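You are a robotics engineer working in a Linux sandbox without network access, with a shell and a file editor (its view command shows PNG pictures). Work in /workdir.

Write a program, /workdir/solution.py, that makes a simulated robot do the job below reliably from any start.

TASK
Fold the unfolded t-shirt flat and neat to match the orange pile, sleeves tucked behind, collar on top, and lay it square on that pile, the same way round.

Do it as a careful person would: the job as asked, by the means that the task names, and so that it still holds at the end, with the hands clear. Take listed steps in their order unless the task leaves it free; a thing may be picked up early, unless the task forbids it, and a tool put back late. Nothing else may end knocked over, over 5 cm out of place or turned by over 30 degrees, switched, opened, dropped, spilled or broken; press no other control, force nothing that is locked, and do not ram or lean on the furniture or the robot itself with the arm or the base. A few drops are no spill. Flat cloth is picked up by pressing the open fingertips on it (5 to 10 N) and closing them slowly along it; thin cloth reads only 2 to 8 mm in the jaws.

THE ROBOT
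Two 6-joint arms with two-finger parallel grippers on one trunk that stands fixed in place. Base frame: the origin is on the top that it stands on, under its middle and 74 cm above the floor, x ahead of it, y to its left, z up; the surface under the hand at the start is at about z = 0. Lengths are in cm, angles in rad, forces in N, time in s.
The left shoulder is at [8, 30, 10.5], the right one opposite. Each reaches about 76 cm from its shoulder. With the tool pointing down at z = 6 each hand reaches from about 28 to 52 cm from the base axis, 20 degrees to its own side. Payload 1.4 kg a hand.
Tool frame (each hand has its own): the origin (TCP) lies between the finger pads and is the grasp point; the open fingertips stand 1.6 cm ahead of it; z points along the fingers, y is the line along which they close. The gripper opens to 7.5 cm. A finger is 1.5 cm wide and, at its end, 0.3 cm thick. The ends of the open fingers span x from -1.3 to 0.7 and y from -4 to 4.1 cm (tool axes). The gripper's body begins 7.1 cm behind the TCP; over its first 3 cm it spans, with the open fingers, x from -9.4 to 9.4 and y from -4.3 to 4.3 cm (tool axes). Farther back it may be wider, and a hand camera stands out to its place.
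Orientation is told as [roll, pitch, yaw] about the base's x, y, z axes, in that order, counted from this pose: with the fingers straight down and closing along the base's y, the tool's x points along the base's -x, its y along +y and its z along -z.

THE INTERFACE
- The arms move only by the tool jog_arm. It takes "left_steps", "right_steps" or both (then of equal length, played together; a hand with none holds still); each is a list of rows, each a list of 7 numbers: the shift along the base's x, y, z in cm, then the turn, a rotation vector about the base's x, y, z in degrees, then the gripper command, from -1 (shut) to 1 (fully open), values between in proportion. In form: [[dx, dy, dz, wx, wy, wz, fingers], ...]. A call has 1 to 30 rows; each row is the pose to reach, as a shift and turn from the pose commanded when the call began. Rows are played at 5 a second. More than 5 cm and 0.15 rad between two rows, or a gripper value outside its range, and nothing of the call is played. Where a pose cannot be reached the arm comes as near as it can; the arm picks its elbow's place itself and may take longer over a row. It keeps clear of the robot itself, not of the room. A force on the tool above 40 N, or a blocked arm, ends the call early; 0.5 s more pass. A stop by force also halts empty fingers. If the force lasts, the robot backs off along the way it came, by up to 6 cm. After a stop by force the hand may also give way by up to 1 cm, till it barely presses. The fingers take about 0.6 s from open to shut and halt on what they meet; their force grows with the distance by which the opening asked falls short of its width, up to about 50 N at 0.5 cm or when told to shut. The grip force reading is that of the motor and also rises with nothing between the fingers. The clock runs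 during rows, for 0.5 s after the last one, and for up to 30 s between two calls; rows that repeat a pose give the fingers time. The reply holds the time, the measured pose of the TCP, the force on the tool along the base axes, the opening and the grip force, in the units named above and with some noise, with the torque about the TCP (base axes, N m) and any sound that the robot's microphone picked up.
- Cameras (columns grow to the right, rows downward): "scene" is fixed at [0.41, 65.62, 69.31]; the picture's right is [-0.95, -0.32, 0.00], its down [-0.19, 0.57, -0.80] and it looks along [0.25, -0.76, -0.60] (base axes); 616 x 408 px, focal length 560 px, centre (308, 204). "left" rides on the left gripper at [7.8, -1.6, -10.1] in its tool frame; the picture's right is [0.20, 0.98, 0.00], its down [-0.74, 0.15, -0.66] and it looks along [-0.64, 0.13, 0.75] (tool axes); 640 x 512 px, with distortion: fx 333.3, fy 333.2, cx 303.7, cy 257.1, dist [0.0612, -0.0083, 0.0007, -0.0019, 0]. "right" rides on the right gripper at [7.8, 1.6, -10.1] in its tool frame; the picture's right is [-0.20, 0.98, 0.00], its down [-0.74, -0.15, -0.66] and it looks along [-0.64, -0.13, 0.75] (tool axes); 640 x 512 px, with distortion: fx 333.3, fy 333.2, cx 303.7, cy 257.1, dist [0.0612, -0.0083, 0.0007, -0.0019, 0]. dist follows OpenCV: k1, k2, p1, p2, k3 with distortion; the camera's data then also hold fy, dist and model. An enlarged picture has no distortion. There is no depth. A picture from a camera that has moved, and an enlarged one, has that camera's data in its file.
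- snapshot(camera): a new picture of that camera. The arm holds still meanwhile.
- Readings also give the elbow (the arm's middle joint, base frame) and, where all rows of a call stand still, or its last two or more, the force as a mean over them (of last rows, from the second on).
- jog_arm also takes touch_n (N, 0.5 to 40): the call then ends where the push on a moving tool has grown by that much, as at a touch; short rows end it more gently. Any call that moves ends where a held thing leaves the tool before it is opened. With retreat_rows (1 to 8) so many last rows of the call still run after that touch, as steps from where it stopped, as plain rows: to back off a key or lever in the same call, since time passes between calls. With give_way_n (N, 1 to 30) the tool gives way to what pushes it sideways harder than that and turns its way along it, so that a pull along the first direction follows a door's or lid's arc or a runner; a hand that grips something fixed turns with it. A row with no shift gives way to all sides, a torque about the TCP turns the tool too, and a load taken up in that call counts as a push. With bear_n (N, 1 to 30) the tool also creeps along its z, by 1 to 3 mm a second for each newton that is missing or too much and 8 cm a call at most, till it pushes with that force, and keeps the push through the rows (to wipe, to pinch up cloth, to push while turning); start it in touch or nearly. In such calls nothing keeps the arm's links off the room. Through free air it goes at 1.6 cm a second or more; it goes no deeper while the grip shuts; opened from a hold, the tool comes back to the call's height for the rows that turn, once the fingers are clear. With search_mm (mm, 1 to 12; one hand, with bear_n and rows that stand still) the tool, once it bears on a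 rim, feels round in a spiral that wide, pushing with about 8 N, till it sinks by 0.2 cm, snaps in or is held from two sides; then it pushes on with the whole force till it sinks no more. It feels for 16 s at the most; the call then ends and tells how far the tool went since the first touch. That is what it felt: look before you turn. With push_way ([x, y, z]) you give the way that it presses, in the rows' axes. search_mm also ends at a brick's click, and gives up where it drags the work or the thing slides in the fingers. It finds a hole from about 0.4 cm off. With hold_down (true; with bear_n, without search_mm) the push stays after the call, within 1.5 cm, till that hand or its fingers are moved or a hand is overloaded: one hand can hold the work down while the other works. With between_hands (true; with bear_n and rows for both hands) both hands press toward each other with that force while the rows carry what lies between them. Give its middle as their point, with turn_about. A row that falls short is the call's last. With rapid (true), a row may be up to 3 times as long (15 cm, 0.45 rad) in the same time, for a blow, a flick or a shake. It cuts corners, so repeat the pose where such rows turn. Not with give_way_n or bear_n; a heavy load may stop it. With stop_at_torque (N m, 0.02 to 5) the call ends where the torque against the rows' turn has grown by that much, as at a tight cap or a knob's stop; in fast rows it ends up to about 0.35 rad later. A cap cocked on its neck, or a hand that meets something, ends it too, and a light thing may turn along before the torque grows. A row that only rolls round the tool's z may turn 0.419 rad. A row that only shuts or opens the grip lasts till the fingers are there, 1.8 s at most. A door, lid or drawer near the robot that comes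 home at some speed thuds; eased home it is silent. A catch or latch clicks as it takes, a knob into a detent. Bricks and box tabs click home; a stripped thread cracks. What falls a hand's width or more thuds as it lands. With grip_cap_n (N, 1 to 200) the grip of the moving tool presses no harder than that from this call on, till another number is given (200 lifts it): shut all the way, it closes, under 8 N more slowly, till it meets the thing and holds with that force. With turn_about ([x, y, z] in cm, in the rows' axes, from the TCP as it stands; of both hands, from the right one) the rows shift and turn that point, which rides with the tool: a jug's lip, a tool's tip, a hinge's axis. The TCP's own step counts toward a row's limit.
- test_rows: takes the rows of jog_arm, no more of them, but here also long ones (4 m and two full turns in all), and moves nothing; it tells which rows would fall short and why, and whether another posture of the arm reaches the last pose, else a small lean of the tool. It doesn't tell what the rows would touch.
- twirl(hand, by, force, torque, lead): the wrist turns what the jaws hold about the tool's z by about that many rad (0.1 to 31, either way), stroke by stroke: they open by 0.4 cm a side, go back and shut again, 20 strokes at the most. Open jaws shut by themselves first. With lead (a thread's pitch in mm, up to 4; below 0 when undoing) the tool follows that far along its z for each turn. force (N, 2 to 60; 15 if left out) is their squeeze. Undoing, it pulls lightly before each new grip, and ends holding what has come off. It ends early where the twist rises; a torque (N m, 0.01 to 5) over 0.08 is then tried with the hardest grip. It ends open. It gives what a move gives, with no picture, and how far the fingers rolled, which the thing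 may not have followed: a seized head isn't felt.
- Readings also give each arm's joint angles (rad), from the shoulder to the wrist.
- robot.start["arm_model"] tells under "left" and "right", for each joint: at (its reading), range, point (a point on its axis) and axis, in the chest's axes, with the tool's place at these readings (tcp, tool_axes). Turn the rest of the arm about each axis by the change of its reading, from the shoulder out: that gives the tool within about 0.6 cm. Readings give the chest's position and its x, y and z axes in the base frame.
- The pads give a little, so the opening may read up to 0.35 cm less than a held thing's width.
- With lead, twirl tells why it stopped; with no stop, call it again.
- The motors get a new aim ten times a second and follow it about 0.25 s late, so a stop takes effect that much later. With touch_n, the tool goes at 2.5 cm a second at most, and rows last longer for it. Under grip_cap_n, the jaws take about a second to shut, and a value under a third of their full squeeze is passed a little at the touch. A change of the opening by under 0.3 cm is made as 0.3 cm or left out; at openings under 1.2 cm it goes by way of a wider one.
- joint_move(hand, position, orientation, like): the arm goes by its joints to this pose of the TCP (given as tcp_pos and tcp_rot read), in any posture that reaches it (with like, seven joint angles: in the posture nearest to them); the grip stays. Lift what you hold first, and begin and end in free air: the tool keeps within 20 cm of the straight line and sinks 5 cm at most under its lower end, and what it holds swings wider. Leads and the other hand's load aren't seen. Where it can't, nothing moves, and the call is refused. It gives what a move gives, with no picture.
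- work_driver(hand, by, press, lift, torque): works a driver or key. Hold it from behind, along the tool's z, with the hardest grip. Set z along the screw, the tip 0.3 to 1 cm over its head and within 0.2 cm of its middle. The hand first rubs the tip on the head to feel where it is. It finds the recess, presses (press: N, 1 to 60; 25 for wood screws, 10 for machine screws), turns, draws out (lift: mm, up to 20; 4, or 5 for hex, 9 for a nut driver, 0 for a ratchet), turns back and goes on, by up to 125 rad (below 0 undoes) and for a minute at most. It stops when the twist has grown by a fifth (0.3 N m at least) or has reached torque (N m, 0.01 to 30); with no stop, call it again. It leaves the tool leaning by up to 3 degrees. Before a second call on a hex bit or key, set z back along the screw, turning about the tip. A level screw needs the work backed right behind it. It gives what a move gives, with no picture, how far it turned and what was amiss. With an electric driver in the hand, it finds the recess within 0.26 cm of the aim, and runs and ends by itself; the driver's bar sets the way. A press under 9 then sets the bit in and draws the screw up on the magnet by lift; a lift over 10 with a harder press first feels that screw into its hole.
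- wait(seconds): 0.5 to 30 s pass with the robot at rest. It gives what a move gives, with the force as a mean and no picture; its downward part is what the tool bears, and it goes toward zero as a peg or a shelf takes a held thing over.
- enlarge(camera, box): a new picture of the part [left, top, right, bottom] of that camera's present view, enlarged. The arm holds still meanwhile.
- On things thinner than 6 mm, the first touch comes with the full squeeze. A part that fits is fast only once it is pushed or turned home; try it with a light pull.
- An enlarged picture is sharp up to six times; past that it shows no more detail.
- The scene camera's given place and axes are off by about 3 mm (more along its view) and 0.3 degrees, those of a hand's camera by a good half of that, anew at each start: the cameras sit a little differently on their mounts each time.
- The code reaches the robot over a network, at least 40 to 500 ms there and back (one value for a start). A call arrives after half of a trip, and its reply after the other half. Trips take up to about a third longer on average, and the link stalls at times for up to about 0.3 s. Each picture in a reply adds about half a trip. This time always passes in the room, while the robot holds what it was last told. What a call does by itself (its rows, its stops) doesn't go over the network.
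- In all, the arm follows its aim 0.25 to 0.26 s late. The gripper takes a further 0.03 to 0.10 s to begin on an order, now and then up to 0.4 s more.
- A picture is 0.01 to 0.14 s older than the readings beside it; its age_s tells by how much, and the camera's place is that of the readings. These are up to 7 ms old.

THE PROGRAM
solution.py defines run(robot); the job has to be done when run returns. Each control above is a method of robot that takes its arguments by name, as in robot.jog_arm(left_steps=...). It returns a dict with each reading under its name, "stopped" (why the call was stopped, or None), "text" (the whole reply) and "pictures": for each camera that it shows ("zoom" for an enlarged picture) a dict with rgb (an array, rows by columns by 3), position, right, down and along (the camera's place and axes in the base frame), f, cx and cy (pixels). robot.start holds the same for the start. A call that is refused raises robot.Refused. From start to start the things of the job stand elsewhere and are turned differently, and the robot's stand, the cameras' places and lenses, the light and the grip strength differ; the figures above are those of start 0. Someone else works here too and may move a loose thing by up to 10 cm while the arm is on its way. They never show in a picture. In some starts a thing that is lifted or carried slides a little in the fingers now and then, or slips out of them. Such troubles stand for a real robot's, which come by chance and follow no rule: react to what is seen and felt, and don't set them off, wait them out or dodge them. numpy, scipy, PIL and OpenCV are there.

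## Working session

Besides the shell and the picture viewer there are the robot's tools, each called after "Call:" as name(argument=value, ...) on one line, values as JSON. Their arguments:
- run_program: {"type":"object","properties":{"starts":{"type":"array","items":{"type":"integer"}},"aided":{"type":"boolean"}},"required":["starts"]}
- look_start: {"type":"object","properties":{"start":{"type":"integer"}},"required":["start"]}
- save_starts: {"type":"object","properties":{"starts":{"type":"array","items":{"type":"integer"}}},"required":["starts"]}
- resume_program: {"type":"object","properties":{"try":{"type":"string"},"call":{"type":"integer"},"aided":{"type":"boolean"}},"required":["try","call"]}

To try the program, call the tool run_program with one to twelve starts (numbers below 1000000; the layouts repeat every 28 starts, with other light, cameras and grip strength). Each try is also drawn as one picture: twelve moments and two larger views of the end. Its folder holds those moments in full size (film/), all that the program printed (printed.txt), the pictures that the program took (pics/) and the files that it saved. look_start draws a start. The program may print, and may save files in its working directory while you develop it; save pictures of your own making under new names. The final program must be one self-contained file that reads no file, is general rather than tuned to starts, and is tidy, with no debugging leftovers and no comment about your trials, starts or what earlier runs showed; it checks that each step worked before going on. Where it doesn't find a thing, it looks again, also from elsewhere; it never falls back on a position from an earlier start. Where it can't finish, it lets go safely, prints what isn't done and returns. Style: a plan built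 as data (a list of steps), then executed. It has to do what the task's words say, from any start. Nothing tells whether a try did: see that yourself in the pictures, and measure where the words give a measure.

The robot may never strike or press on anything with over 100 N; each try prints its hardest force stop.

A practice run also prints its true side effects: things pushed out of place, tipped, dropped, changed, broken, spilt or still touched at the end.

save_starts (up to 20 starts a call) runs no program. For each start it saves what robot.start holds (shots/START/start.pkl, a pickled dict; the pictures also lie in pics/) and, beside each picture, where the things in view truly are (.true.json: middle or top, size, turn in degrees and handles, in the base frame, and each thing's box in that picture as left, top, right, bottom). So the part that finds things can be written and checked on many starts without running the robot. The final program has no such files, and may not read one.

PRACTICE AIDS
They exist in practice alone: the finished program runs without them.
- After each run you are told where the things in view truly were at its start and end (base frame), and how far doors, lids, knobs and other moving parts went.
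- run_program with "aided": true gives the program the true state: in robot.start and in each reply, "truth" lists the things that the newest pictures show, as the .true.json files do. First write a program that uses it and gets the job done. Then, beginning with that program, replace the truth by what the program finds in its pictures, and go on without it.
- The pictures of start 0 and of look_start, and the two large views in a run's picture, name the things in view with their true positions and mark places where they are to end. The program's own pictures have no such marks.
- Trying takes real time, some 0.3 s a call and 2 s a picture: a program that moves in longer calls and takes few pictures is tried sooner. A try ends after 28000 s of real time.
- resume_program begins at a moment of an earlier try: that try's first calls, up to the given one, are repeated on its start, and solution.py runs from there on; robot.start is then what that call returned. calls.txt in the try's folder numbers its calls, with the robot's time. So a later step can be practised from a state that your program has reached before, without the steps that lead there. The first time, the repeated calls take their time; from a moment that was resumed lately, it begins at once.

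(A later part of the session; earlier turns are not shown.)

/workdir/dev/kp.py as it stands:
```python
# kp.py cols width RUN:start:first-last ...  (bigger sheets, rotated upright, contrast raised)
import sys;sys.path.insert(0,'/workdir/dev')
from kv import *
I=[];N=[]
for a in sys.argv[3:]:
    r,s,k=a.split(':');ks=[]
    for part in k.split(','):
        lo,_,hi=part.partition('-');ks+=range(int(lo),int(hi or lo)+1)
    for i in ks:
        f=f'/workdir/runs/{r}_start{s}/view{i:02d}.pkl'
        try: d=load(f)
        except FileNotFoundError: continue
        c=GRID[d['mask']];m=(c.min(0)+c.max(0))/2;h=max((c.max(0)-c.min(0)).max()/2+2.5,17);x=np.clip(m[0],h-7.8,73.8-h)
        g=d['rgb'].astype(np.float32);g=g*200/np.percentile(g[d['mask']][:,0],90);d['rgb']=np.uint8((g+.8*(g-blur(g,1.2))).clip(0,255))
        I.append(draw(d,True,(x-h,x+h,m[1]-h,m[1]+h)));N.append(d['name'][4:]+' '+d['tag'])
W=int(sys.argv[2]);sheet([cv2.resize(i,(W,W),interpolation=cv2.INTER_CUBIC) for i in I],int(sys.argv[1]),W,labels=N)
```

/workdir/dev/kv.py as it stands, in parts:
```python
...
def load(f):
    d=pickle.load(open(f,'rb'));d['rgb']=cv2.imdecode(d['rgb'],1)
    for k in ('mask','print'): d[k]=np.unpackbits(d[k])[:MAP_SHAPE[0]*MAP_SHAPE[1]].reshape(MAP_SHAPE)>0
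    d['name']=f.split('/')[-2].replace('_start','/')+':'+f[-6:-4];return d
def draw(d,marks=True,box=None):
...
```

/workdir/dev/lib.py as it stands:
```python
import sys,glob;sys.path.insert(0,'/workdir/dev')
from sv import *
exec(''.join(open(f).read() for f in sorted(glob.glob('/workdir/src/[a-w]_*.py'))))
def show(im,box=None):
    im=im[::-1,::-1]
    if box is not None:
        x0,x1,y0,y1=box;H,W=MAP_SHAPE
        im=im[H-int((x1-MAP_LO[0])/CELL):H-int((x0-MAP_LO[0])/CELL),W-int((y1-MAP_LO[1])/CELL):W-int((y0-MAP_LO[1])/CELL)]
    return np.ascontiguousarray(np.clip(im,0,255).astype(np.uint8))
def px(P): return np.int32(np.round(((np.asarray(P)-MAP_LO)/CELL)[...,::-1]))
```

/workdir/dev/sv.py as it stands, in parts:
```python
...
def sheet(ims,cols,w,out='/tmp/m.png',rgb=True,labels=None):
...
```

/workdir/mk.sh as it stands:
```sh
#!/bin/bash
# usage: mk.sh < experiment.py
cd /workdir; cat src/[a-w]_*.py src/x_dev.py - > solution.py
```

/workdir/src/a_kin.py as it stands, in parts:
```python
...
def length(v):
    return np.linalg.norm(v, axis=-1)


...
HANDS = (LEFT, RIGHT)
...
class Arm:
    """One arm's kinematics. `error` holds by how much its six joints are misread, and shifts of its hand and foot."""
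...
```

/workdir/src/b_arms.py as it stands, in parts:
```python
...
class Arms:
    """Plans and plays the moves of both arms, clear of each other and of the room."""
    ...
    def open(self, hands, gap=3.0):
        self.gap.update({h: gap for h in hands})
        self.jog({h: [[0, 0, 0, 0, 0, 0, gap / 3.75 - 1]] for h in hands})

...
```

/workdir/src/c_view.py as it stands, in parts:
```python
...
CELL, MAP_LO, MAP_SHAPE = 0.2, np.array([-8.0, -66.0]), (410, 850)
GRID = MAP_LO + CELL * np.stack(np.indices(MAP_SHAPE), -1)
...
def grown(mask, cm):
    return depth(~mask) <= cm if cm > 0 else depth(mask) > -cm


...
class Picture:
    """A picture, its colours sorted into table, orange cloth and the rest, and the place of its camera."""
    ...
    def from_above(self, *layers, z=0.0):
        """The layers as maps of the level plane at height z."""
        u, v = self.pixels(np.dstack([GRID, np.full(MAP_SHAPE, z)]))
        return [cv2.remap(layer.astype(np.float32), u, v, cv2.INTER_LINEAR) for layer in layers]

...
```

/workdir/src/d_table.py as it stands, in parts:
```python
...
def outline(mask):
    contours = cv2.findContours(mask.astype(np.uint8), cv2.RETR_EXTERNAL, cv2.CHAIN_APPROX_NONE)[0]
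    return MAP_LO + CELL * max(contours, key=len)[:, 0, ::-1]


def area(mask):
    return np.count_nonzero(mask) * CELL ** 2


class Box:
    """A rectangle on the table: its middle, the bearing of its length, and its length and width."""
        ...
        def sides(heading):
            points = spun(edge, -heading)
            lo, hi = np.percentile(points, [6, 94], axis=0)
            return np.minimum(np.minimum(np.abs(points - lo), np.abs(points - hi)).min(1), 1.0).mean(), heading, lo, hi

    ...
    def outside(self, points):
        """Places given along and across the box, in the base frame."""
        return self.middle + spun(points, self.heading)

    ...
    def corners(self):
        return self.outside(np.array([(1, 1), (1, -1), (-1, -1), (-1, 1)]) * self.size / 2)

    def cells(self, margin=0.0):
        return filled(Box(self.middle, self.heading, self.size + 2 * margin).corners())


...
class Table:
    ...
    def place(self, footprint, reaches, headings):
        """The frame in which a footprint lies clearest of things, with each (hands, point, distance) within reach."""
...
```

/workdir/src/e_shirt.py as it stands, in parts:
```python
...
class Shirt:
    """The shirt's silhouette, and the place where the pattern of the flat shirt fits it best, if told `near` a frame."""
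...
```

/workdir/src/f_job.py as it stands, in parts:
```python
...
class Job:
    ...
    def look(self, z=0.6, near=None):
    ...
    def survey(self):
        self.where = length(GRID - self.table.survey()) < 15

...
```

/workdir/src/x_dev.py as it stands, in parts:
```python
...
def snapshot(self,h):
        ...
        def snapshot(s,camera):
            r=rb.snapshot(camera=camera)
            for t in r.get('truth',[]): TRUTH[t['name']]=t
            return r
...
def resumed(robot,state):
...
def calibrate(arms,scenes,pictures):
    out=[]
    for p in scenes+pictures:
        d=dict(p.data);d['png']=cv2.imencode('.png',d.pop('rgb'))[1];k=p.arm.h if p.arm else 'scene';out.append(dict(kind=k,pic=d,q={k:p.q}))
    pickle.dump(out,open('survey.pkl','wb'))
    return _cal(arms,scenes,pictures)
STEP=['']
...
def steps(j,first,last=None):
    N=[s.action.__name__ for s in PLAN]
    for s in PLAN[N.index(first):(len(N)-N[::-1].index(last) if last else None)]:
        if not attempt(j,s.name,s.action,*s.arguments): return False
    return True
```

View /workdir/runs/053_start36/film.png

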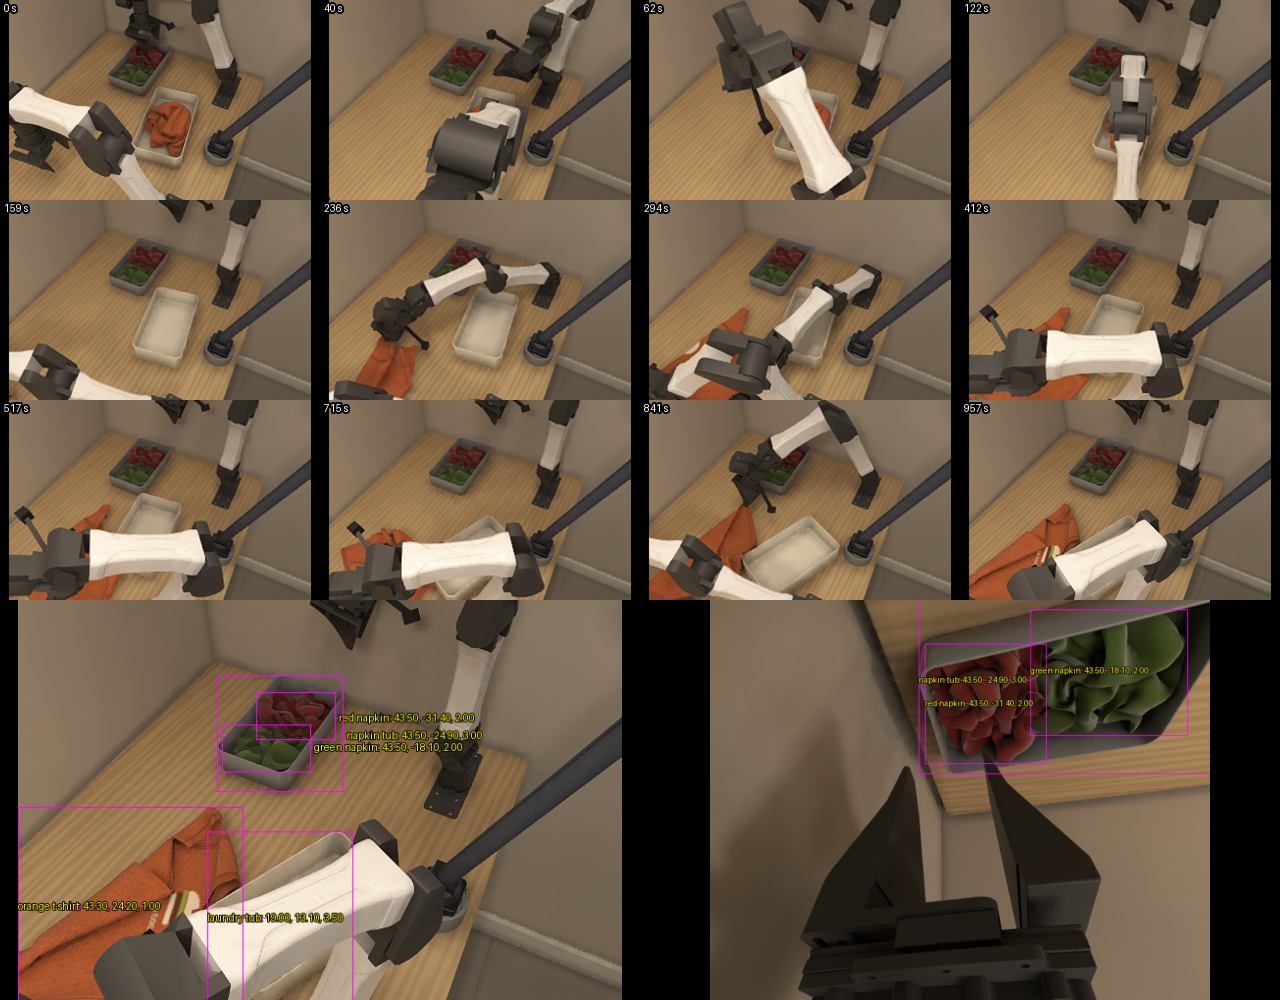

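```bash
cd /workdir; cat > /tmp/a5.py <<'E'
import sys,re,glob;sys.path.insert(0,'/workdir/dev')
from kv import *
class V: pass
def shirt(d,near=None):
    v=V();v.print=d['print'];return Shirt(v,d['mask'],near)
I=[];N=[]
for r in sorted(glob.glob('/workdir/runs/053_start*')):
    D=[load(f) for f in sorted(glob.glob(r+'/view*.pkl'))]
    for a,b in zip(D,D[1:]):
        if b['tag']!='spread': continue
        e=outline(a['mask']);p=e[np.argmax(length(e-e.mean(0)))];q=e[np.argmax(length(e-p))];p=e[np.argmax(length(e-q))]
        s=shirt(b);t=a['truth']['orange t-shirt'];C=np.array(t['own_corners']+[t['neck']])[:,:2]
        ends=''.join('HhSsN'[np.argmin(length(C-x))]+f'{length(C-x).min():.0f} ' for x in sorted((p,q),key=lambda x:x[1]))
        k=np.argmax(s.sleeves+s.sides)
        print(b['name'][4:],f'len {length(p-q):.1f} area {area(a["mask"]):.0f}',ends,f'| {area(b["mask"]):.0f} neck {min(s.neck):.2f} sh {min(s.shoulders):.2f} sl {s.sleeves[k]:.2f} sd {s.sides[k]:.2f} print {area(b["print"]&b["mask"]):.0f}','UP' if s.face_up else '')
E
python /tmp/a5.py
```

```text
31:04 len 49.2 area 582 h1 s3  | 1005 neck 0.98 sh 0.94 sl 0.58 sd 0.90 print 0 
31:14 len 49.2 area 626 S1 H1  | 994 neck 0.99 sh 0.81 sl 0.56 sd 0.88 print 0 
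31:19 len 48.1 area 594 S2 s3  | 1103 neck 0.84 sh 0.32 sl 0.08 sd 0.91 print 0 
31:22 len 48.1 area 433 H0 S3  | 1057 neck 1.00 sh 0.89 sl 0.64 sd 0.94 print 35 UP
31:25 len 47.2 area 462 S7 H1  | 843 neck 0.93 sh 0.86 sl 0.69 sd 0.01 print 0 
34:05 len 48.5 area 569 H2 S1  | 855 neck 0.96 sh 0.64 sl 0.70 sd 0.18 print 0 
34:09 len 51.1 area 679 S1 H2  | 1018 neck 0.99 sh 0.81 sl 0.60 sd 0.89 print 0 
34:15 len 48.9 area 576 H0 S1  | 1013 neck 0.99 sh 0.85 sl 0.58 sd 0.90 print 35 UP
34:18 len 49.3 area 503 S2 H2  | 894 neck 0.97 sh 0.91 sl 0.58 sd 0.85 print 0 
36:05 len 47.0 area 548 s1 S2  | 1023 neck 0.83 sh 0.53 sl 0.13 sd 0.84 print 0 
36:08 len 48.0 area 602 s1 S2  | 943 neck 0.81 sh 0.55 sl 0.11 sd 0.87 print 0 
36:11 len 48.8 area 624 s1 S3  | 950 neck 0.86 sh 0.48 sl 0.10 sd 0.85 print 0 
36:14 len 48.8 area 642 S2 s1  | 963 neck 0.97 sh 0.88 sl 0.51 sd 0.03 print 0 
36:20 len 47.7 area 673 h1 N6  | 730 neck 0.85 sh 0.77 sl 0.47 sd 0.00 print 0 
36:23 len 48.7 area 585 s1 h1  | 919 neck 0.93 sh 0.10 sl 0.24 sd 0.00 print 27 UP
37:06 len 49.5 area 567 h0 s0  | 983 neck 0.98 sh 0.95 sl 0.59 sd 0.75 print 0 
37:11 len 51.4 area 561 S1 H1  | 1062 neck 0.96 sh 0.90 sl 0.77 sd 0.95 print 0 
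39:04 len 48.7 area 648 h0 s3  | 1025 neck 0.95 sh 0.92 sl 0.56 sd 0.86 print 0 
40:05 len 48.7 area 647 s2 h2  | 912 neck 0.98 sh 0.73 sl 0.51 sd 0.84 print 12 UP
40:08 len 47.3 area 589 h1 s4  | 919 neck 0.99 sh 0.80 sl 0.54 sd 0.78 print 0 
42:04 len 47.6 area 573 h0 s2  | 951 neck 0.95 sh 0.20 sl 0.39 sd 0.00 print 0 
42:07 len 48.3 area 675 N6 h1  | 828 neck 0.80 sh 0.61 sl 0.18 sd 0.00 print 0 
42:11 len 50.3 area 540 H0 S4  | 664 neck 0.87 sh 0.00 sl 0.56 sd 0.65 print 0 
42:14 len 51.2 area 562 S1 H1  | 1024 neck 0.97 sh 0.70 sl 0.66 sd 0.92 print 0 
43:05 len 49.4 area 537 H1 S3  | 597 neck 0.96 sh 0.30 sl 0.22 sd 0.00 print 0 
43:08 len 49.0 area 563 h1 s2  | 1155 neck 0.98 sh 0.92 sl 0.67 sd 0.85 print 0 
43:17 len 47.3 area 602 S0 s1  | 588 neck 0.96 sh 0.71 sl 0.21 sd 0.00 print 17 UP
43:21 len 49.2 area 568 S0 s1  | 1139 neck 0.71 sh 0.59 sl 0.25 sd 0.60 print 18 
43:25 len 48.9 area 572 H1 S2  | 1082 neck 0.98 sh 0.88 sl 0.73 sd 0.95 print 38 UP
44:04 len 48.1 area 706 S1 s0  | 1176 neck 0.80 sh 0.67 sl 0.41 sd 0.24 print 45 
44:10 len 49.6 area 640 S0 H0  | 863 neck 0.97 sh 0.89 sl 0.65 sd 0.77 print 0 
46:05 len 49.3 area 638 H1 S1  | 612 neck 0.95 sh 0.48 sl 0.54 sd 0.00 print 0 
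46:08 len 49.4 area 572 S1 H1  | 944 neck 0.93 sh 0.82 sl 0.68 sd 0.88 print 0 
46:18 len 49.9 area 613 s1 h1  | 1193 neck 0.99 sh 0.85 sl 0.66 sd 0.93 print 31 UP
46:22 len 49.5 area 491 H1 S0  | 1046 neck 0.86 sh 0.72 sl 0.69 sd 0.93 print 31 UP
46:25 len 48.2 area 564 N5 H2  | 637 neck 0.77 sh 0.68 sl 0.00 sd 0.32 print 14 
47:04 len 48.3 area 554 S2 s1  | 1113 neck 0.71 sh 0.58 sl 0.50 sd 0.70 print 16 
47:09 len 47.2 area 604 s1 h1  | 1059 neck 0.99 sh 0.85 sl 0.58 sd 0.82 print 35 UP
47:13 len 47.3 area 533 s1 S0  | 1197 neck 0.98 sh 0.23 sl 0.74 sd 0.00 print 0 
47:16 len 47.6 area 515 S1 H4  | 865 neck 0.82 sh 0.59 sl 0.10 sd 0.02 print 0 
47:19 len 49.0 area 593 S5 H1  | 900 neck 0.97 sh 0.88 sl 0.73 sd 0.61 print 0 
52:04 len 49.3 area 556 h0 s1  | 1003 neck 0.99 sh 0.92 sl 0.63 sd 0.88 print 0 
52:14 len 47.8 area 495 N2 H6  | 987 neck 0.91 sh 0.52 sl 0.36 sd 0.07 print 0 
52:17 len 47.5 area 593 H2 S3  | 608 neck 0.97 sh 0.47 sl 0.39 sd 0.04 print 0 
52:20 len 48.5 area 562 S1 H2  | 850 neck 0.98 sh 0.95 sl 0.70 sd 0.42 print 0 
```

```bash
cd /workdir; python dev/kp.py 4 480 053:46:13-14 053:44:15-16 053:37:16-17 053:42:19-20; grep -h "KEEP 1[34] " runs/053_start46/log.txt | cut -c1-200; grep -h "stack" runs/053_start46/log.txt
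```

```text
   KEEP 13 fold_sleeve {'own_corners': [[56.1, -4.6, 2.1], [53.3, -4.6, 1.6], [31.6, 13.6, 2.1], [29.8, 6.7, 2.2]], 'neck': [20.9, 17.8, 0.2], 'lies_open': 0.46, 'top_z': 3.9}
   KEEP 14 check_pack {'own_corners': [[50.4, 1.3, 0.7], [47.5, 2.0, 0.8], [55.4, 0.4, 2.2], [47.9, 1.6, 2.2]], 'neck': [49.4, 4.6, 4.4], 'lies_open': 0.21, 'top_z': 6.0}
   stack [47.8  3.9] -50 [19.4 16.6] fill 0.87 print 1 [ 0.2 -0.1] rel [ 21.4 -37. ]
```

View /tmp/m.png

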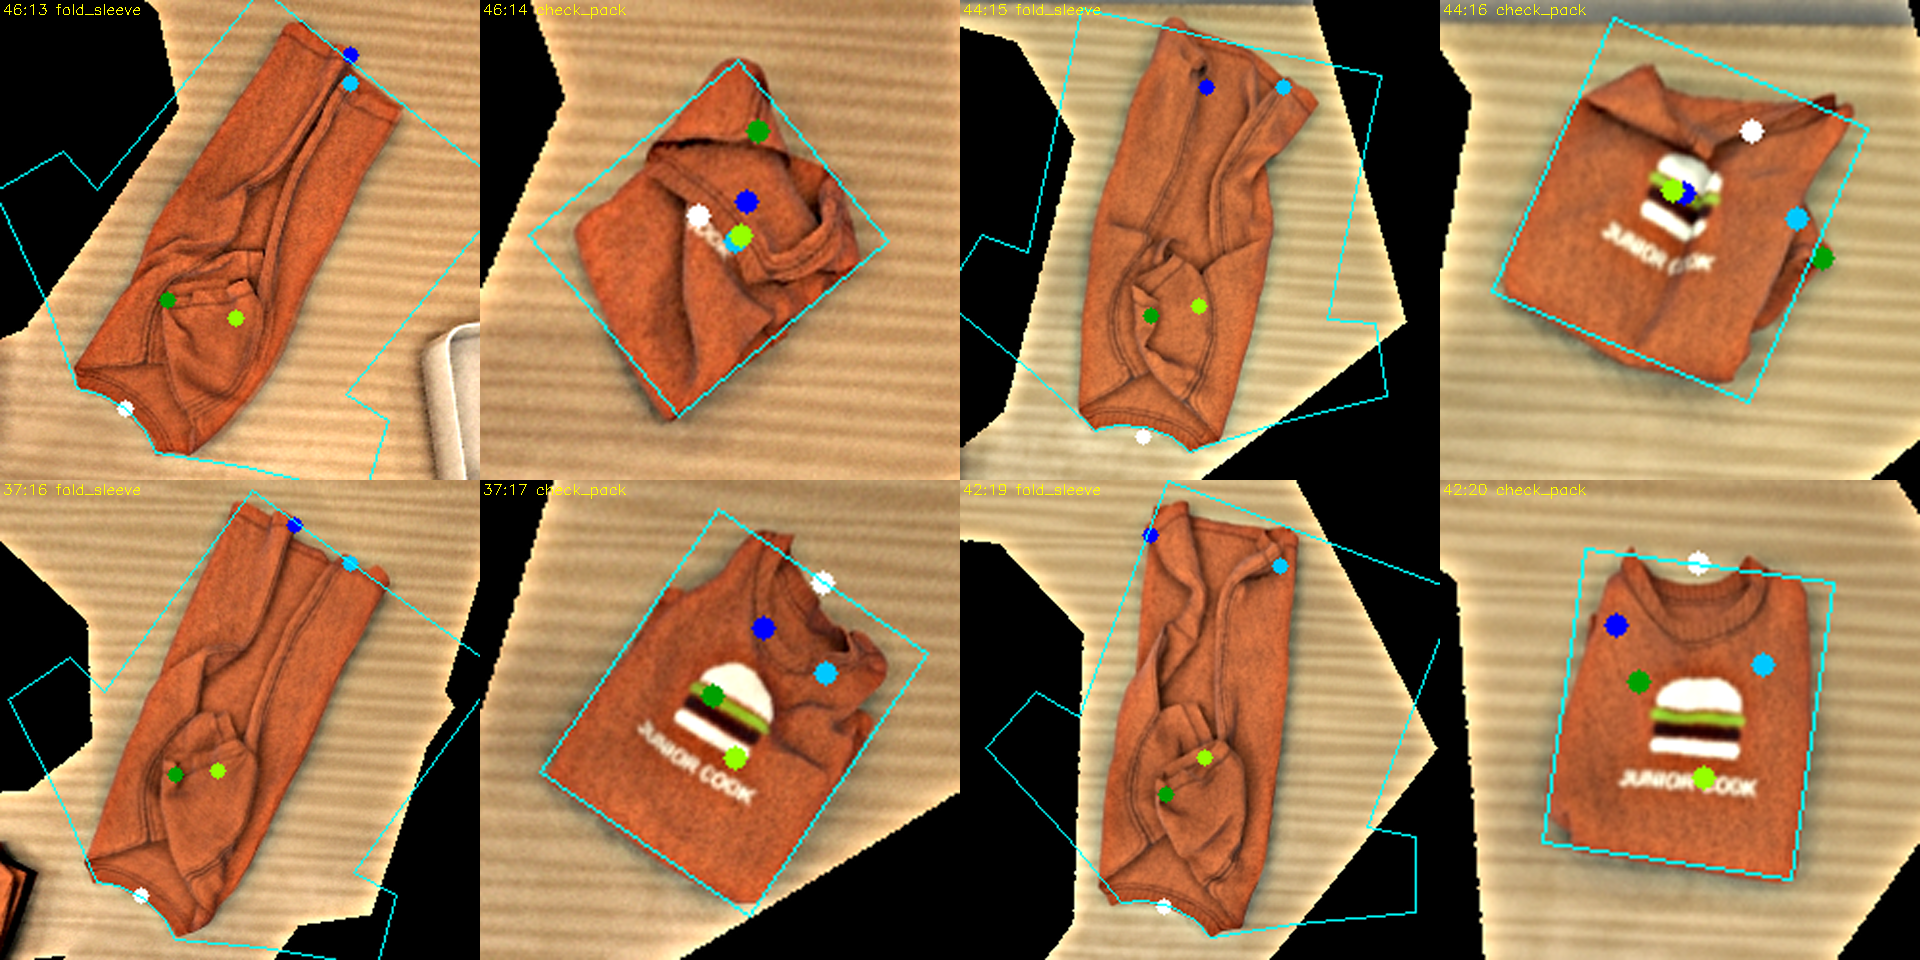

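```bash
cd /workdir; grep -n -E " 53[0-9]\.[0-9] s" runs/053_start46/calls.txt; python dev/state.py runs/053_start46 > /tmp/st46.py; wc -c /tmp/st46.py; cat dev/state.py; cat /tmp/e5.py
cat > /tmp/e5.py <<'E'
_carry,_open=Arms.carry,Arms.open
def shot(a): a.robot.snapshot(camera='scene')
def carry(self,keys,*a,**k):
    if STEP[0]!='fold_in_half': return _carry(self,keys,*a,**k)
    _carry(self,keys,*a,**k);shot(self)
def open_(self,*a,**k):
    _open(self,*a,**k)
    if STEP[0]=='fold_in_half': shot(self)
Arms.carry,Arms.open=carry,open_
def run(robot):
    j=resumed(robot,STATE);f=Box((19.6,18.7),-33,(0,0));j.flat=f
    j.where=Box(f.outside((21,2)),-30,(46,22)).cells();STEP[0]='fold_sleeve'
    s=j.look(near=f);s.frame=Box(s.frame.middle,-35,(0,0))
    steps(j,'fold_in_half','check_pack')
E
cat /tmp/st46.py /tmp/e5.py | ./mk.sh
```

```text
182:182 532.6 s jog_arm
183:183 532.6 s snapshot
184:184 535.2 s jog_arm
185:185 535.3 s snapshot
75933 /tmp/st46.py
# prints STATE=... for a run folder
import sys,pickle,zlib,base64,numpy as np
d=pickle.load(open(sys.argv[1]+'/state.pkl','rb'));t,c=d['grain']
o=dict(err={h:e.tolist() for h,e in d['err'].items()},known=(c>0).astype(np.uint8).tobytes(),mean=np.int8(np.round(t/np.maximum(c,1)*200)).tobytes(),free=(d['clear']>0).astype(np.uint8).tobytes(),walls=tuple(map(float,d['walls'])),pile=(d['pile'][0].tolist(),float(d['pile'][1]),d['pile'][2].tolist()))
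print('STATE=%r'%base64.b85encode(zlib.compress(pickle.dumps(o),9)).decode())
def run(robot):
    j=resumed(robot,STATE);f=Box((25,29.2),-11,(0,0));j.where=Box(f.outside((21,0)),f.heading,(46,24)).cells()
    j.look(near=f)
    steps(j,['fold_in_half','stack','final'])
```

Call:
resume_program(try="053_start46", call=185, aided=true)

```text
start 46: the program ran to its end; ended at 580 s after 22 calls; force stops 0; side effects: none; picture: runs/054_start46/film.png
truly, at the start (base frame, cm): orange t-shirt middle [21.9, -25.2, 3.9], its own corners (two of the hem, then the upper outer ends) [[23.2, -19.9, 0.5], [23.7, -26.4, 0.6], [25.1, -33.2, 0.5], [16.9, -19.1, 0.5]], the middle of its top edge [23.3, -30.5, 4.5], 17% lying open; green napkin middle [43.4, -37.8, 2.0], its own corners [[36.3, -46.6, 0.6], [50.9, -45.8, 0.6], [51.2, -32.2, 0.7], [35.4, -32.8, 0.5]], 27% lying open; napkin tub middle [43.3, -44.5, 3.0], turned -90.0 degrees; folded orange t-shirt middle [27.1, 41.3, 3.1], turned -90.0 degrees; folded orange t-shirt middle [28.1, 41.6, 1.0], turned -93.0 degrees; laundry tub middle [22.4, -25.1, 3.5], turned -82.0 degrees; red napkin middle [43.3, -51.1, 2.0], its own corners [[35.5, -56.4, 2.3], [51.3, -57.0, 0.7], [51.2, -44.7, 0.5], [35.8, -44.8, 1.0]], 24% lying open; towel tub middle [43.3, 67.5, 3.0], turned -90.0 degrees; blue tea towel middle [43.7, 67.7, 2.0], its own corners [[51.2, 58.5, 1.2], [47.4, 78.1, 0.5], [35.8, 77.5, 2.2], [35.4, 58.4, 4.4]], 25% lying open
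truly, at the end (base frame, cm): orange t-shirt middle [43.4, 2.9, 1.7], its own corners (two of the hem, then the upper outer ends) [[51.1, -1.9, 1.6], [48.3, -2.0, 0.9], [47.2, 4.7, 0.8], [41.2, 1.3, 1.3]], the middle of its top edge [54.5, -0.1, 1.7], 25% lying open; green napkin middle [43.4, -37.8, 2.0], its own corners [[36.3, -46.6, 0.6], [50.9, -45.8, 0.6], [51.2, -32.2, 0.7], [35.4, -32.8, 0.5]], 27% lying open; laundry tub middle [21.7, -27.1, 3.5], turned -82.0 degrees; napkin tub middle [43.3, -44.5, 3.0], turned -90.0 degrees; red napkin middle [43.3, -51.1, 2.0], its own corners [[35.5, -56.4, 2.3], [51.3, -57.0, 0.7], [51.2, -44.7, 0.5], [35.8, -44.8, 1.0]], 24% lying open
```

```bash
cd /workdir; cat runs/054_start46/log.txt | grep -v align | sed -E 's/real [0-9]+\///; s/ +/ /g' | cut -c1-150; ls runs/054_start46/pics | grep scene | grep png; python - <<'E'
import sys,glob;sys.path.insert(0,'/workdir/dev')
from kv import *
F=sorted(glob.glob('/workdir/runs/054_start46/pics/*scene.png'))[-4:]
I=[cv2.imread(f)[...,::-1][60:408,0:420] for f in F]
I+=[draw(load(f)) for f in sorted(glob.glob('/workdir/runs/054_start46/view*.pkl'))]
sheet([cv2.resize(i,(630,522)) for i in I],3,630)
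E
```

```text
t=538.5 2.0 l tip [33.1 15. 41.6] err [-0. 0. -0.] q [-0.18 -0.2 1.05 1.44 -0.32 1.8 ] F [0.6, 0.6, 1.8] gap 1.24 0.1
t=540.8 2.3 l tip [24. 9.3 38.6] err [ 0.1 -0.1 0.1] q [-0.42 -0.34 1.28 1.44 -0.42 1.74] F [1.0, 0.3, 1.2] gap 1.24 0.0
 KEEP 1 fold_sleeve {'own_corners': [[56.1, -4.6, 2.1], [53.3, -4.6, 1.6], [31.6, 13.6, 2.1], [29.8, 6.7, 2.2]], 'neck': [20.9, 17.8, 0.2], 'lies_open
 fit [19.6 18.6] -37 [0.99 0.99] [0.37 0.6 ] [0. 0.] [0. 0.] [0.57 0.24] up False open False 666
 spans [[-9.1, -9.3, -9.0, -7.7, -6.5, -5.1, -4.3], [7.1, 7.7, 8.2, 9.3, 9.6, 10.0, 10.3]]
STEP fold_in_half () 540.8
t=543.7 2.9 l tip [24.4 20.9 8.4] err [-0.1 -0.1 0.1] q [-0.17 -0.3 2.19 1.29 -0.1 1.99] F [0.1, -1.1, 2.0] gap 4.24 0.0
t=547.2 3.5 r tip [18.6 9.3 8.3] err [ 0. -0.1 0. ] q [1.26 0.25 1.66 0.77 0.02 0.1 ] F [0.2, -0.7, 1.4] gap 4.24 0.0
t=548.8 1.6 l tip [24.6 20.9 1. ] err [ 0.1 0. -0.1] q [-0.18 -0.19 2.41 0.99 -0.07 2.02] F [1.7, -1.1, 1.2] gap 4.24 0.1
t=548.8 1.6 r tip [18.5 9.4 1.2] err [-0.1 0. 0. ] q [1.26 0.36 1.78 0.59 0.03 0.1 ] F [0.3, 1.4, 1.4] gap 4.24 0.2
t=560.8 12.0 l tip [25. 20.7 0.2] err [ 0.4 -0.2 -0.9] q [-0.19 -0.18 2.43 0.93 -0.08 2.02] F [2.3, 0.8, 8.9] gap 0.24 9.8
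t=560.8 12.0 r tip [19. 9.8 0.5] err [ 0.5 0.4 -0.7] q [1.26 0.38 1.8 0.55 0.01 0.1 ] F [1.2, 0.6, 8.3] gap 0.32 59.8
t=565.5 4.7 l tip [38.4 14.1 16.7] err [-0.5 0.3 -0.3] q [-0.29 0.22 1.36 1.49 -0.1 2. ] F [-2.0, -0.1, -2.0] gap 0.24 9.4
t=565.5 4.7 r tip [32. 1.4 16.5] err [-0.6 -0.4 -0.5] q [ 0.93 0.28 1.29 1.14 -0.01 0.39] F [1.1, 0.2, 0.8] gap 0.32 59.1
 hem 37.19999999999996
t=570.4 4.9 l tip [53.5 6.2 2.7] err [0. 0. 0.1] q [-0.35 1.03 0.62 1.41 -0.11 2. ] F [-11.0, 4.3, -1.0] gap 0.24 10.3
t=570.4 4.9 r tip [47.2 -5.8 2.5] err [-0.1 0.1 0. ] q [0.55 0.49 1.58 0.6 0.11 0.76] F [-4.9, -3.4, -0.7] gap 0.32 59.5
t=571.9 1.5 l tip [53.7 6.1 2.8] err [ 0.1 -0.1 0.1] q [-0.35 1.04 0.59 1.42 -0.11 2. ] F [-5.1, 1.8, 0.1] gap 2.96 0.0
t=571.9 1.5 r tip [47.2 -5.8 2.4] err [ 0.1 0. -0. ] q [0.55 0.49 1.58 0.6 0.11 0.76] F [-2.0, -1.7, 0.2] gap 3.04 0.0
t=574.2 2.3 l tip [57.1 4.3 11.6] err [ 0.1 0. -0.4] q [-0.43 0.88 0.59 1.28 0.1 2.01] F [9.0, -3.7, 3.2] gap 2.96 0.1
t=574.2 2.3 r tip [50.9 -7.8 12.1] err [ 0. -0.1 -0. ] q [ 0.59 0.24 1.77 0.29 -0.19 0.8 ] F [3.5, 2.7, 0.1] gap 3.04 0.0
t=577.2 3.0 r tip [ 32. -36. 21.9] err [ 0. -0. -0.] q [-0.2 -0.04 1.4 1.48 -0. 0.24] F [-0.9, 0.7, -3.1] gap 3.04 0.0
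STEP check_pack () 577.2
t=580.2 3.0 l tip [42.4 13.5 41.4] err [-0. -0.1 0.2] q [-0.18 0.15 0.72 1.45 -0.32 1.9 ] F [-3.3, 0.3, -5.9] gap 1.24 0.1
 KEEP 2 check_pack {'own_corners': [[51.1, -1.9, 1.6], [48.3, -2.0, 0.9], [47.2, 4.7, 0.8], [41.2, 1.3, 1.3]], 'neck': [54.5, -0.1, 1.7], 'lies_open':
 stack [43.9 2.3] -30 [20.5 17.4] fill 0.92 print 26 [-1.8 0.8] rel [ 17.5 -38.6]
233_scene.png
237_scene.png
239_scene.png
241_scene.png
```

View /tmp/m.png

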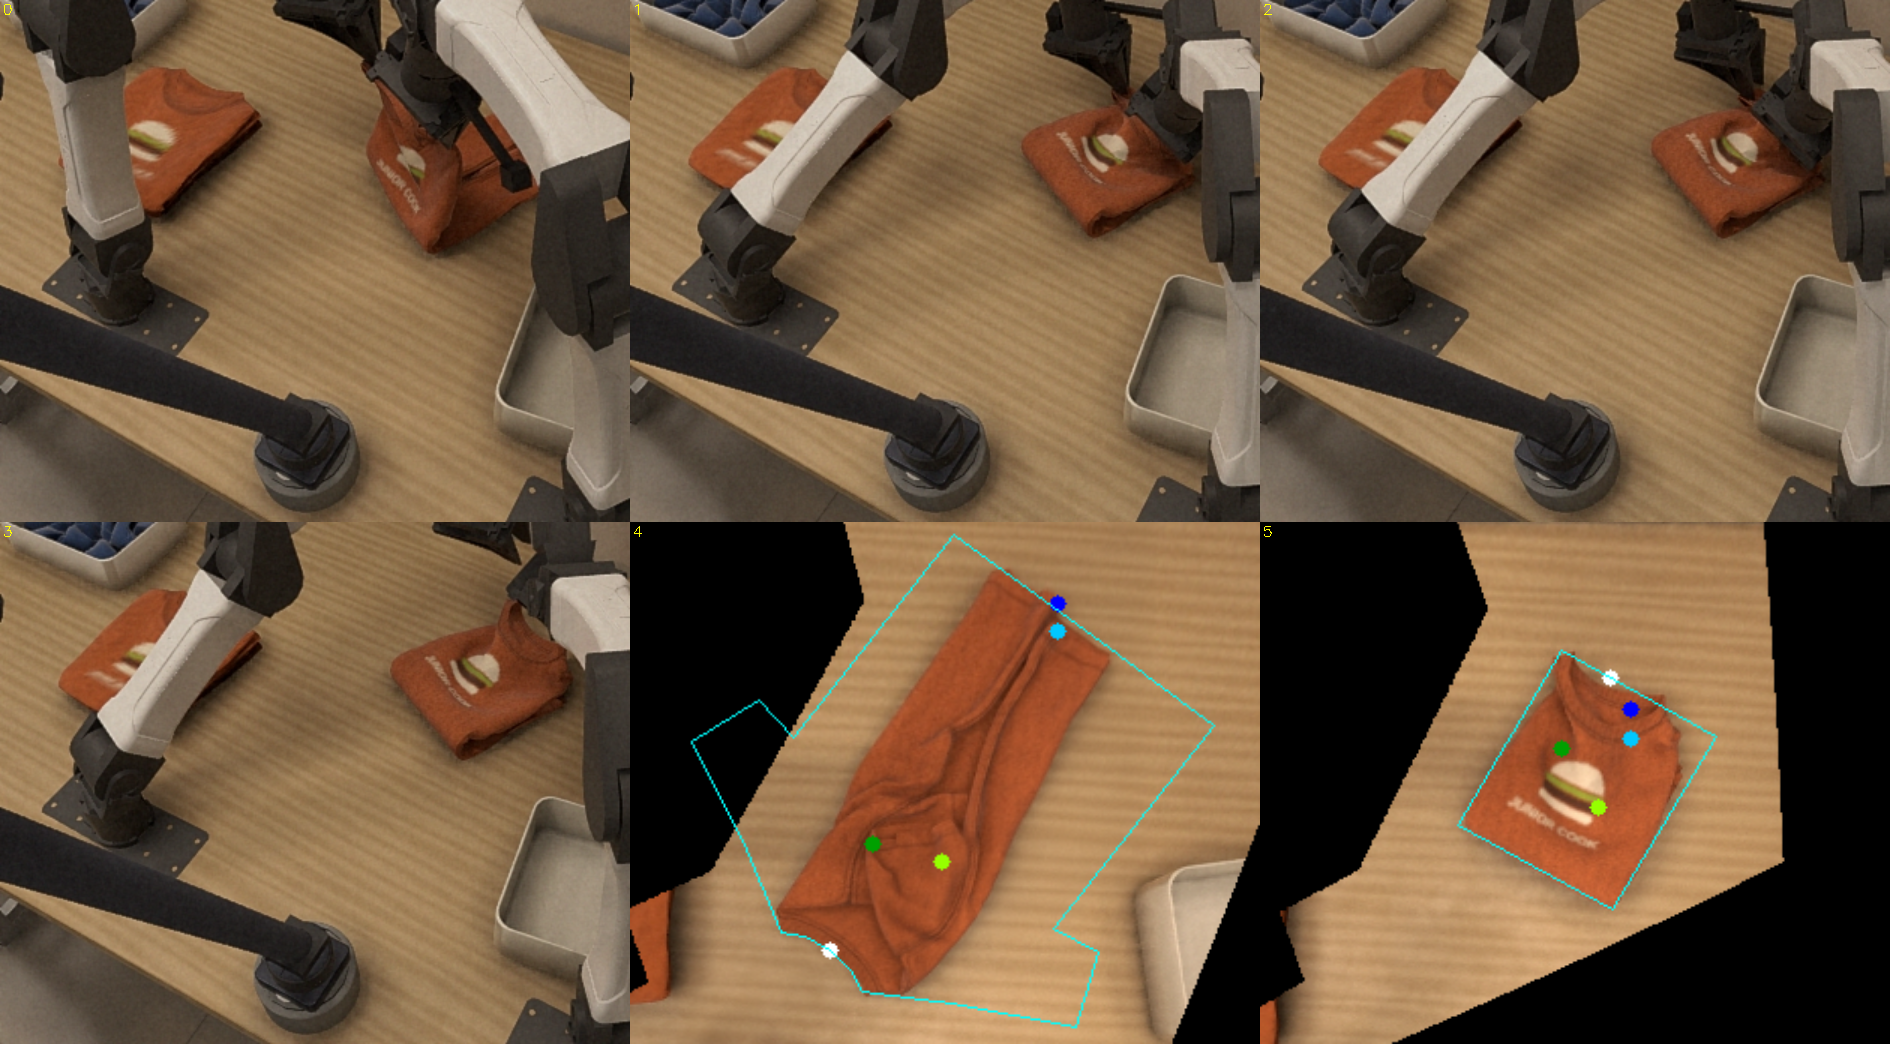

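```bash
cd /workdir; cat dev/sv.py | head -40; cat dev/fake.py | head -60; ls runs/053_start31; cat /tmp/d2.py | head -40
```

```text
import pickle,cv2,numpy as np
def survey(s,run='037'):
    L=pickle.load(open(f'/workdir/runs/{run}_start{s}/survey.pkl','rb'))
    for e in L: e['pic']['rgb']=cv2.imdecode(e['pic'].pop('png'),1)
    return L
def sheet(ims,cols,w,out='/tmp/m.png',rgb=True,labels=None):
    h=max(int(i.shape[0]*w/i.shape[1]) for i in ims)
    rows=(len(ims)+cols-1)//cols;M=np.zeros((rows*h,cols*w,3),np.uint8)
    for k,i in enumerate(ims):
        if i.ndim==2: i=np.dstack([i]*3)
        r=cv2.resize(np.ascontiguousarray(i),(w,int(i.shape[0]*w/i.shape[1])),interpolation=cv2.INTER_AREA)
        if rgb: r=np.ascontiguousarray(r[:,:,::-1])
        cv2.putText(r,str(labels[k] if labels else k),(2,14),0,.5,(0,255,255))
        M[k//cols*h:k//cols*h+r.shape[0],k%cols*w:k%cols*w+w]=r
    cv2.imwrite(out,M)
# kinematic stand-in for dry runs
import sys,numpy as np,os,pickle
sys.path.insert(0,'/workdir');os.makedirs('/tmp/fake',exist_ok=True);os.chdir('/tmp/fake');open('log.txt','w').close()
import solution as S
from solution import *
class Fake:
    class Refused(Exception):pass
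    def __init__(s,q=None):
        s.t=0;s.arm={h:Arm(h) for h in HANDS};s.q=q or {h:np.array([0,.435,1.265,1.447,0,0]) for h in HANDS};s.q={LEFT:np.array([.9,.3,1,1.3,0,0]),RIGHT:np.array([.3,.2,1,1.3,0,0])};s.g={h:7.5 for h in HANDS}
        s.pics=pickle.load(open('/workdir/shots/0/start.pkl','rb'))['pictures'];s.start=s.r()
    def r(s):
        d={'time':round(s.t,1),'stopped':None,'text':'time','pictures':dict(s.pics,zoom=s.pics['scene'])}
        for h,q in s.q.items():
            tip,R=s.arm[h].read_pose(q);S_=SIDE[h]
            d.update({h+'_tcp_pos':tip-1.6*R[:,2],h+'_joint angles':[-S_*q[0],q[1],0,q[2],q[3],S_*q[4]+np.pi/2,S_*q[5]],h+'_finger_gap':max(.3,s.g[h]),h+'_force':0,h+'_grip_force':0})
        return d
    def jog_arm(s,**k):
        for h in HANDS:
            if h+'_steps' in k:
                n=len(k[h+'_steps']);assert n<=30
                tip,R=s.arm[h].read_pose(s.q[h]);p=tip-1.6*R[:,2]
                for r in np.array(k[h+'_steps']):
                    Rw=Rot.from_rotvec(r[3:6],degrees=True).as_matrix()@R;tw=p+r[:3]+1.6*Rw[:,2]
                    def f(q):
                        t,RR=s.arm[h].read_pose(q);return np.r_[t-tw,20*Rot.from_matrix(RR@Rw.T).as_rotvec()]
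                    o=least_squares(f,np.clip(s.q[h],Q_LO+1e-4,Q_HI-1e-4),bounds=(Q_LO,Q_HI),xtol=1e-4,ftol=1e-4);s.q[h]=o.x
                    if o.cost>.1: log('   FAKE short',o.cost)
                s.g[h]=(r[6]+1)*3.75
        s.t+=n*.2+.5
        return s.r()
    def wait(s,**k):return s.r()
    snapshot=enlarge=wait
if __name__=='__main__':
    import time;t=time.time()
    try: run(Fake())
    finally: print(open('log.txt').read(),time.time()-t)
calls.txt
film
film.png
log.txt
pics
printed.txt
solution.py
state.pkl
survey.pkl
view01.pkl
view02.pkl
view03.pkl
view04.pkl
view05.pkl
view06.pkl
view07.pkl
view08.pkl
view09.pkl
view10.pkl
view11.pkl
view12.pkl
view13.pkl
view14.pkl
view15.pkl
view16.pkl
view17.pkl
view18.pkl
view19.pkl
view20.pkl
view21.pkl
view22.pkl
view23.pkl
view24.pkl
view25.pkl
view26.pkl
import sys;sys.path.insert(0,'/tmp')
from d1 import *
import d1
ims=[];labs=[]
class Vw:pass
def fake(j,poly,near=None):
    v=Vw();v.print=np.zeros(MAP_SHAPE,bool);j.shirt=Shirt(v,filled(poly),near);return j.shirt
for s in map(int,sys.argv[1:]):
    j,heap=setup(s);a=j.arms;T=j.table;F=[]
    arm,S,P,G=pickle.load(open(f'/tmp/sv{s}.pkl','rb'));im=View(P,0).rgb.copy();im[(T.clearance<0)]*=.6
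    _p=T.place
    T.place=lambda *k:(lambda f:(F.append(f),f)[1])(_p(*k))
    try:
        f=T.place([(0, -27), (0, 0), (0, 27), (15, -18), (15, 18), (29, -12), (29, 0), (29, 12)],[([RIGHT], (1, 24), 56), ([LEFT], (1, -24), 56), ([LEFT], (28, -8), 56),([RIGHT], (28, 8), 56)], range(165, 196, 5))
        for sg in (-1,1):
            hd=f.heading+180+sg*48;mid=(HALF[4]*[1,-sg]+HALF[7]*[1,sg])/2;o=f.middle-spun(mid,hd)
            fake(j,Box(o,hd,(0,0)).outside(PATTERN));sp=j.shoulder_spots();print(s,'diag',sg,{h:v[0].round() for h,v in sp.items()},round(a.pair_plan(sp)[1],1))
        cv2.polylines(im,[px(Box(o,hd,(0,0)).outside(PATTERN[[0,2,4,5,7,13,15]]))],True,(0,0,255))
        j.look=lambda z=0,near=None:fake(j,F[-1].outside(PATTERN),near)
        j.lay_flat();print('   flat',F[-1].middle,F[-1].heading)
        j.fold_side(1,True);j.fold_side(-1,True)
    except Trouble as e: print('  TROUBLE',e)
    cv2.polylines(im,[px(F[-1].outside(PATTERN))],True,(0,255,255))
    ims.append(show(im,(0,73,-30,85)));labs.append(str(s))
sheet(ims,4,400,labels=labs)
```

```bash
cd /workdir; cat > /tmp/c2.py <<'E'
import sys,re,glob;sys.path.insert(0,'/workdir/dev')
from lib import *
for s in sys.argv[1:]:
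    L=survey(s,'053');arm={h:Arm(h) for h in HANDS}
    S=[Picture(e['pic']) for e in L if e['kind']=='scene'];P=[Picture(e['pic'],arm[e['kind']],e['q'][e['kind']]) for e in L if e['kind']!='scene']
    calibrate(list(arm.values()),S,P)
    T={}
    for f in sorted(glob.glob(f'/workdir/runs/053_start{s}/view*.pkl'))[::-1]: T.update(pickle.load(open(f,'rb'))['truth'])
    pickle.dump(([p.error for p in S+P],{h:a.error for h,a in arm.items()},T),open(f'/tmp/cal{s}.pkl','wb'))
E
export OMP_NUM_THREADS=1; time (python /tmp/c2.py 31 34 36 37 39 40 & python /tmp/c2.py 42 43 44 46 47 52; wait)
cat > /tmp/c3.py <<'E'
import sys,re,glob;sys.path.insert(0,'/workdir/dev')
from lib import *
ALL=[31,34,36,37,39,40,42,43,44,46,47,52]
def pics(s):
    L=survey(s,'053');arm={h:Arm(h) for h in HANDS};E,err,T=pickle.load(open(f'/tmp/cal{s}.pkl','rb'))
    for h in HANDS: arm[h].error=err[h]
    S=[Picture(e['pic']) for e in L if e['kind']=='scene'];P=[Picture(e['pic'],arm[e['kind']],e['q'][e['kind']]) for e in L if e['kind']!='scene']
    for p,e in zip(S+P,E): p.place(e)
    return arm,S,P,T
if __name__=='__main__':
  I=[];N=[]
  for s in ALL:
    arm,S,P,T=pics(s);B=[]
    for z in (0,6.5):
        bare=np.zeros(MAP_SHAPE,bool)
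        for p in S+P:
            wood=p.from_above(p.wood,z=z)[0]>0.9
            bare|=grown(grown(wood,-0.6),0.6)&(length(GRID-p.eye[:2])<2*(p.eye[2]-z))
        B.append(bare)
    im=np.dstack([B[0]*200,B[1]*200,B[1]*200]).astype(np.uint8).copy()
    for n,t in T.items():
        if 'yaw' in t: cv2.polylines(im,[px(Box(t['centre'][:2],t['yaw'],t['size'][:2]).corners())],True,(255,255,0),1)
    I.append(show(im,(-7,73,-55,90)));N.append(s)
  sheet(I,3,660,labels=N)
E
python /tmp/c3.py
```

```text
real	2m0.273s
user	3m53.985s
sys	0m1.721s
```

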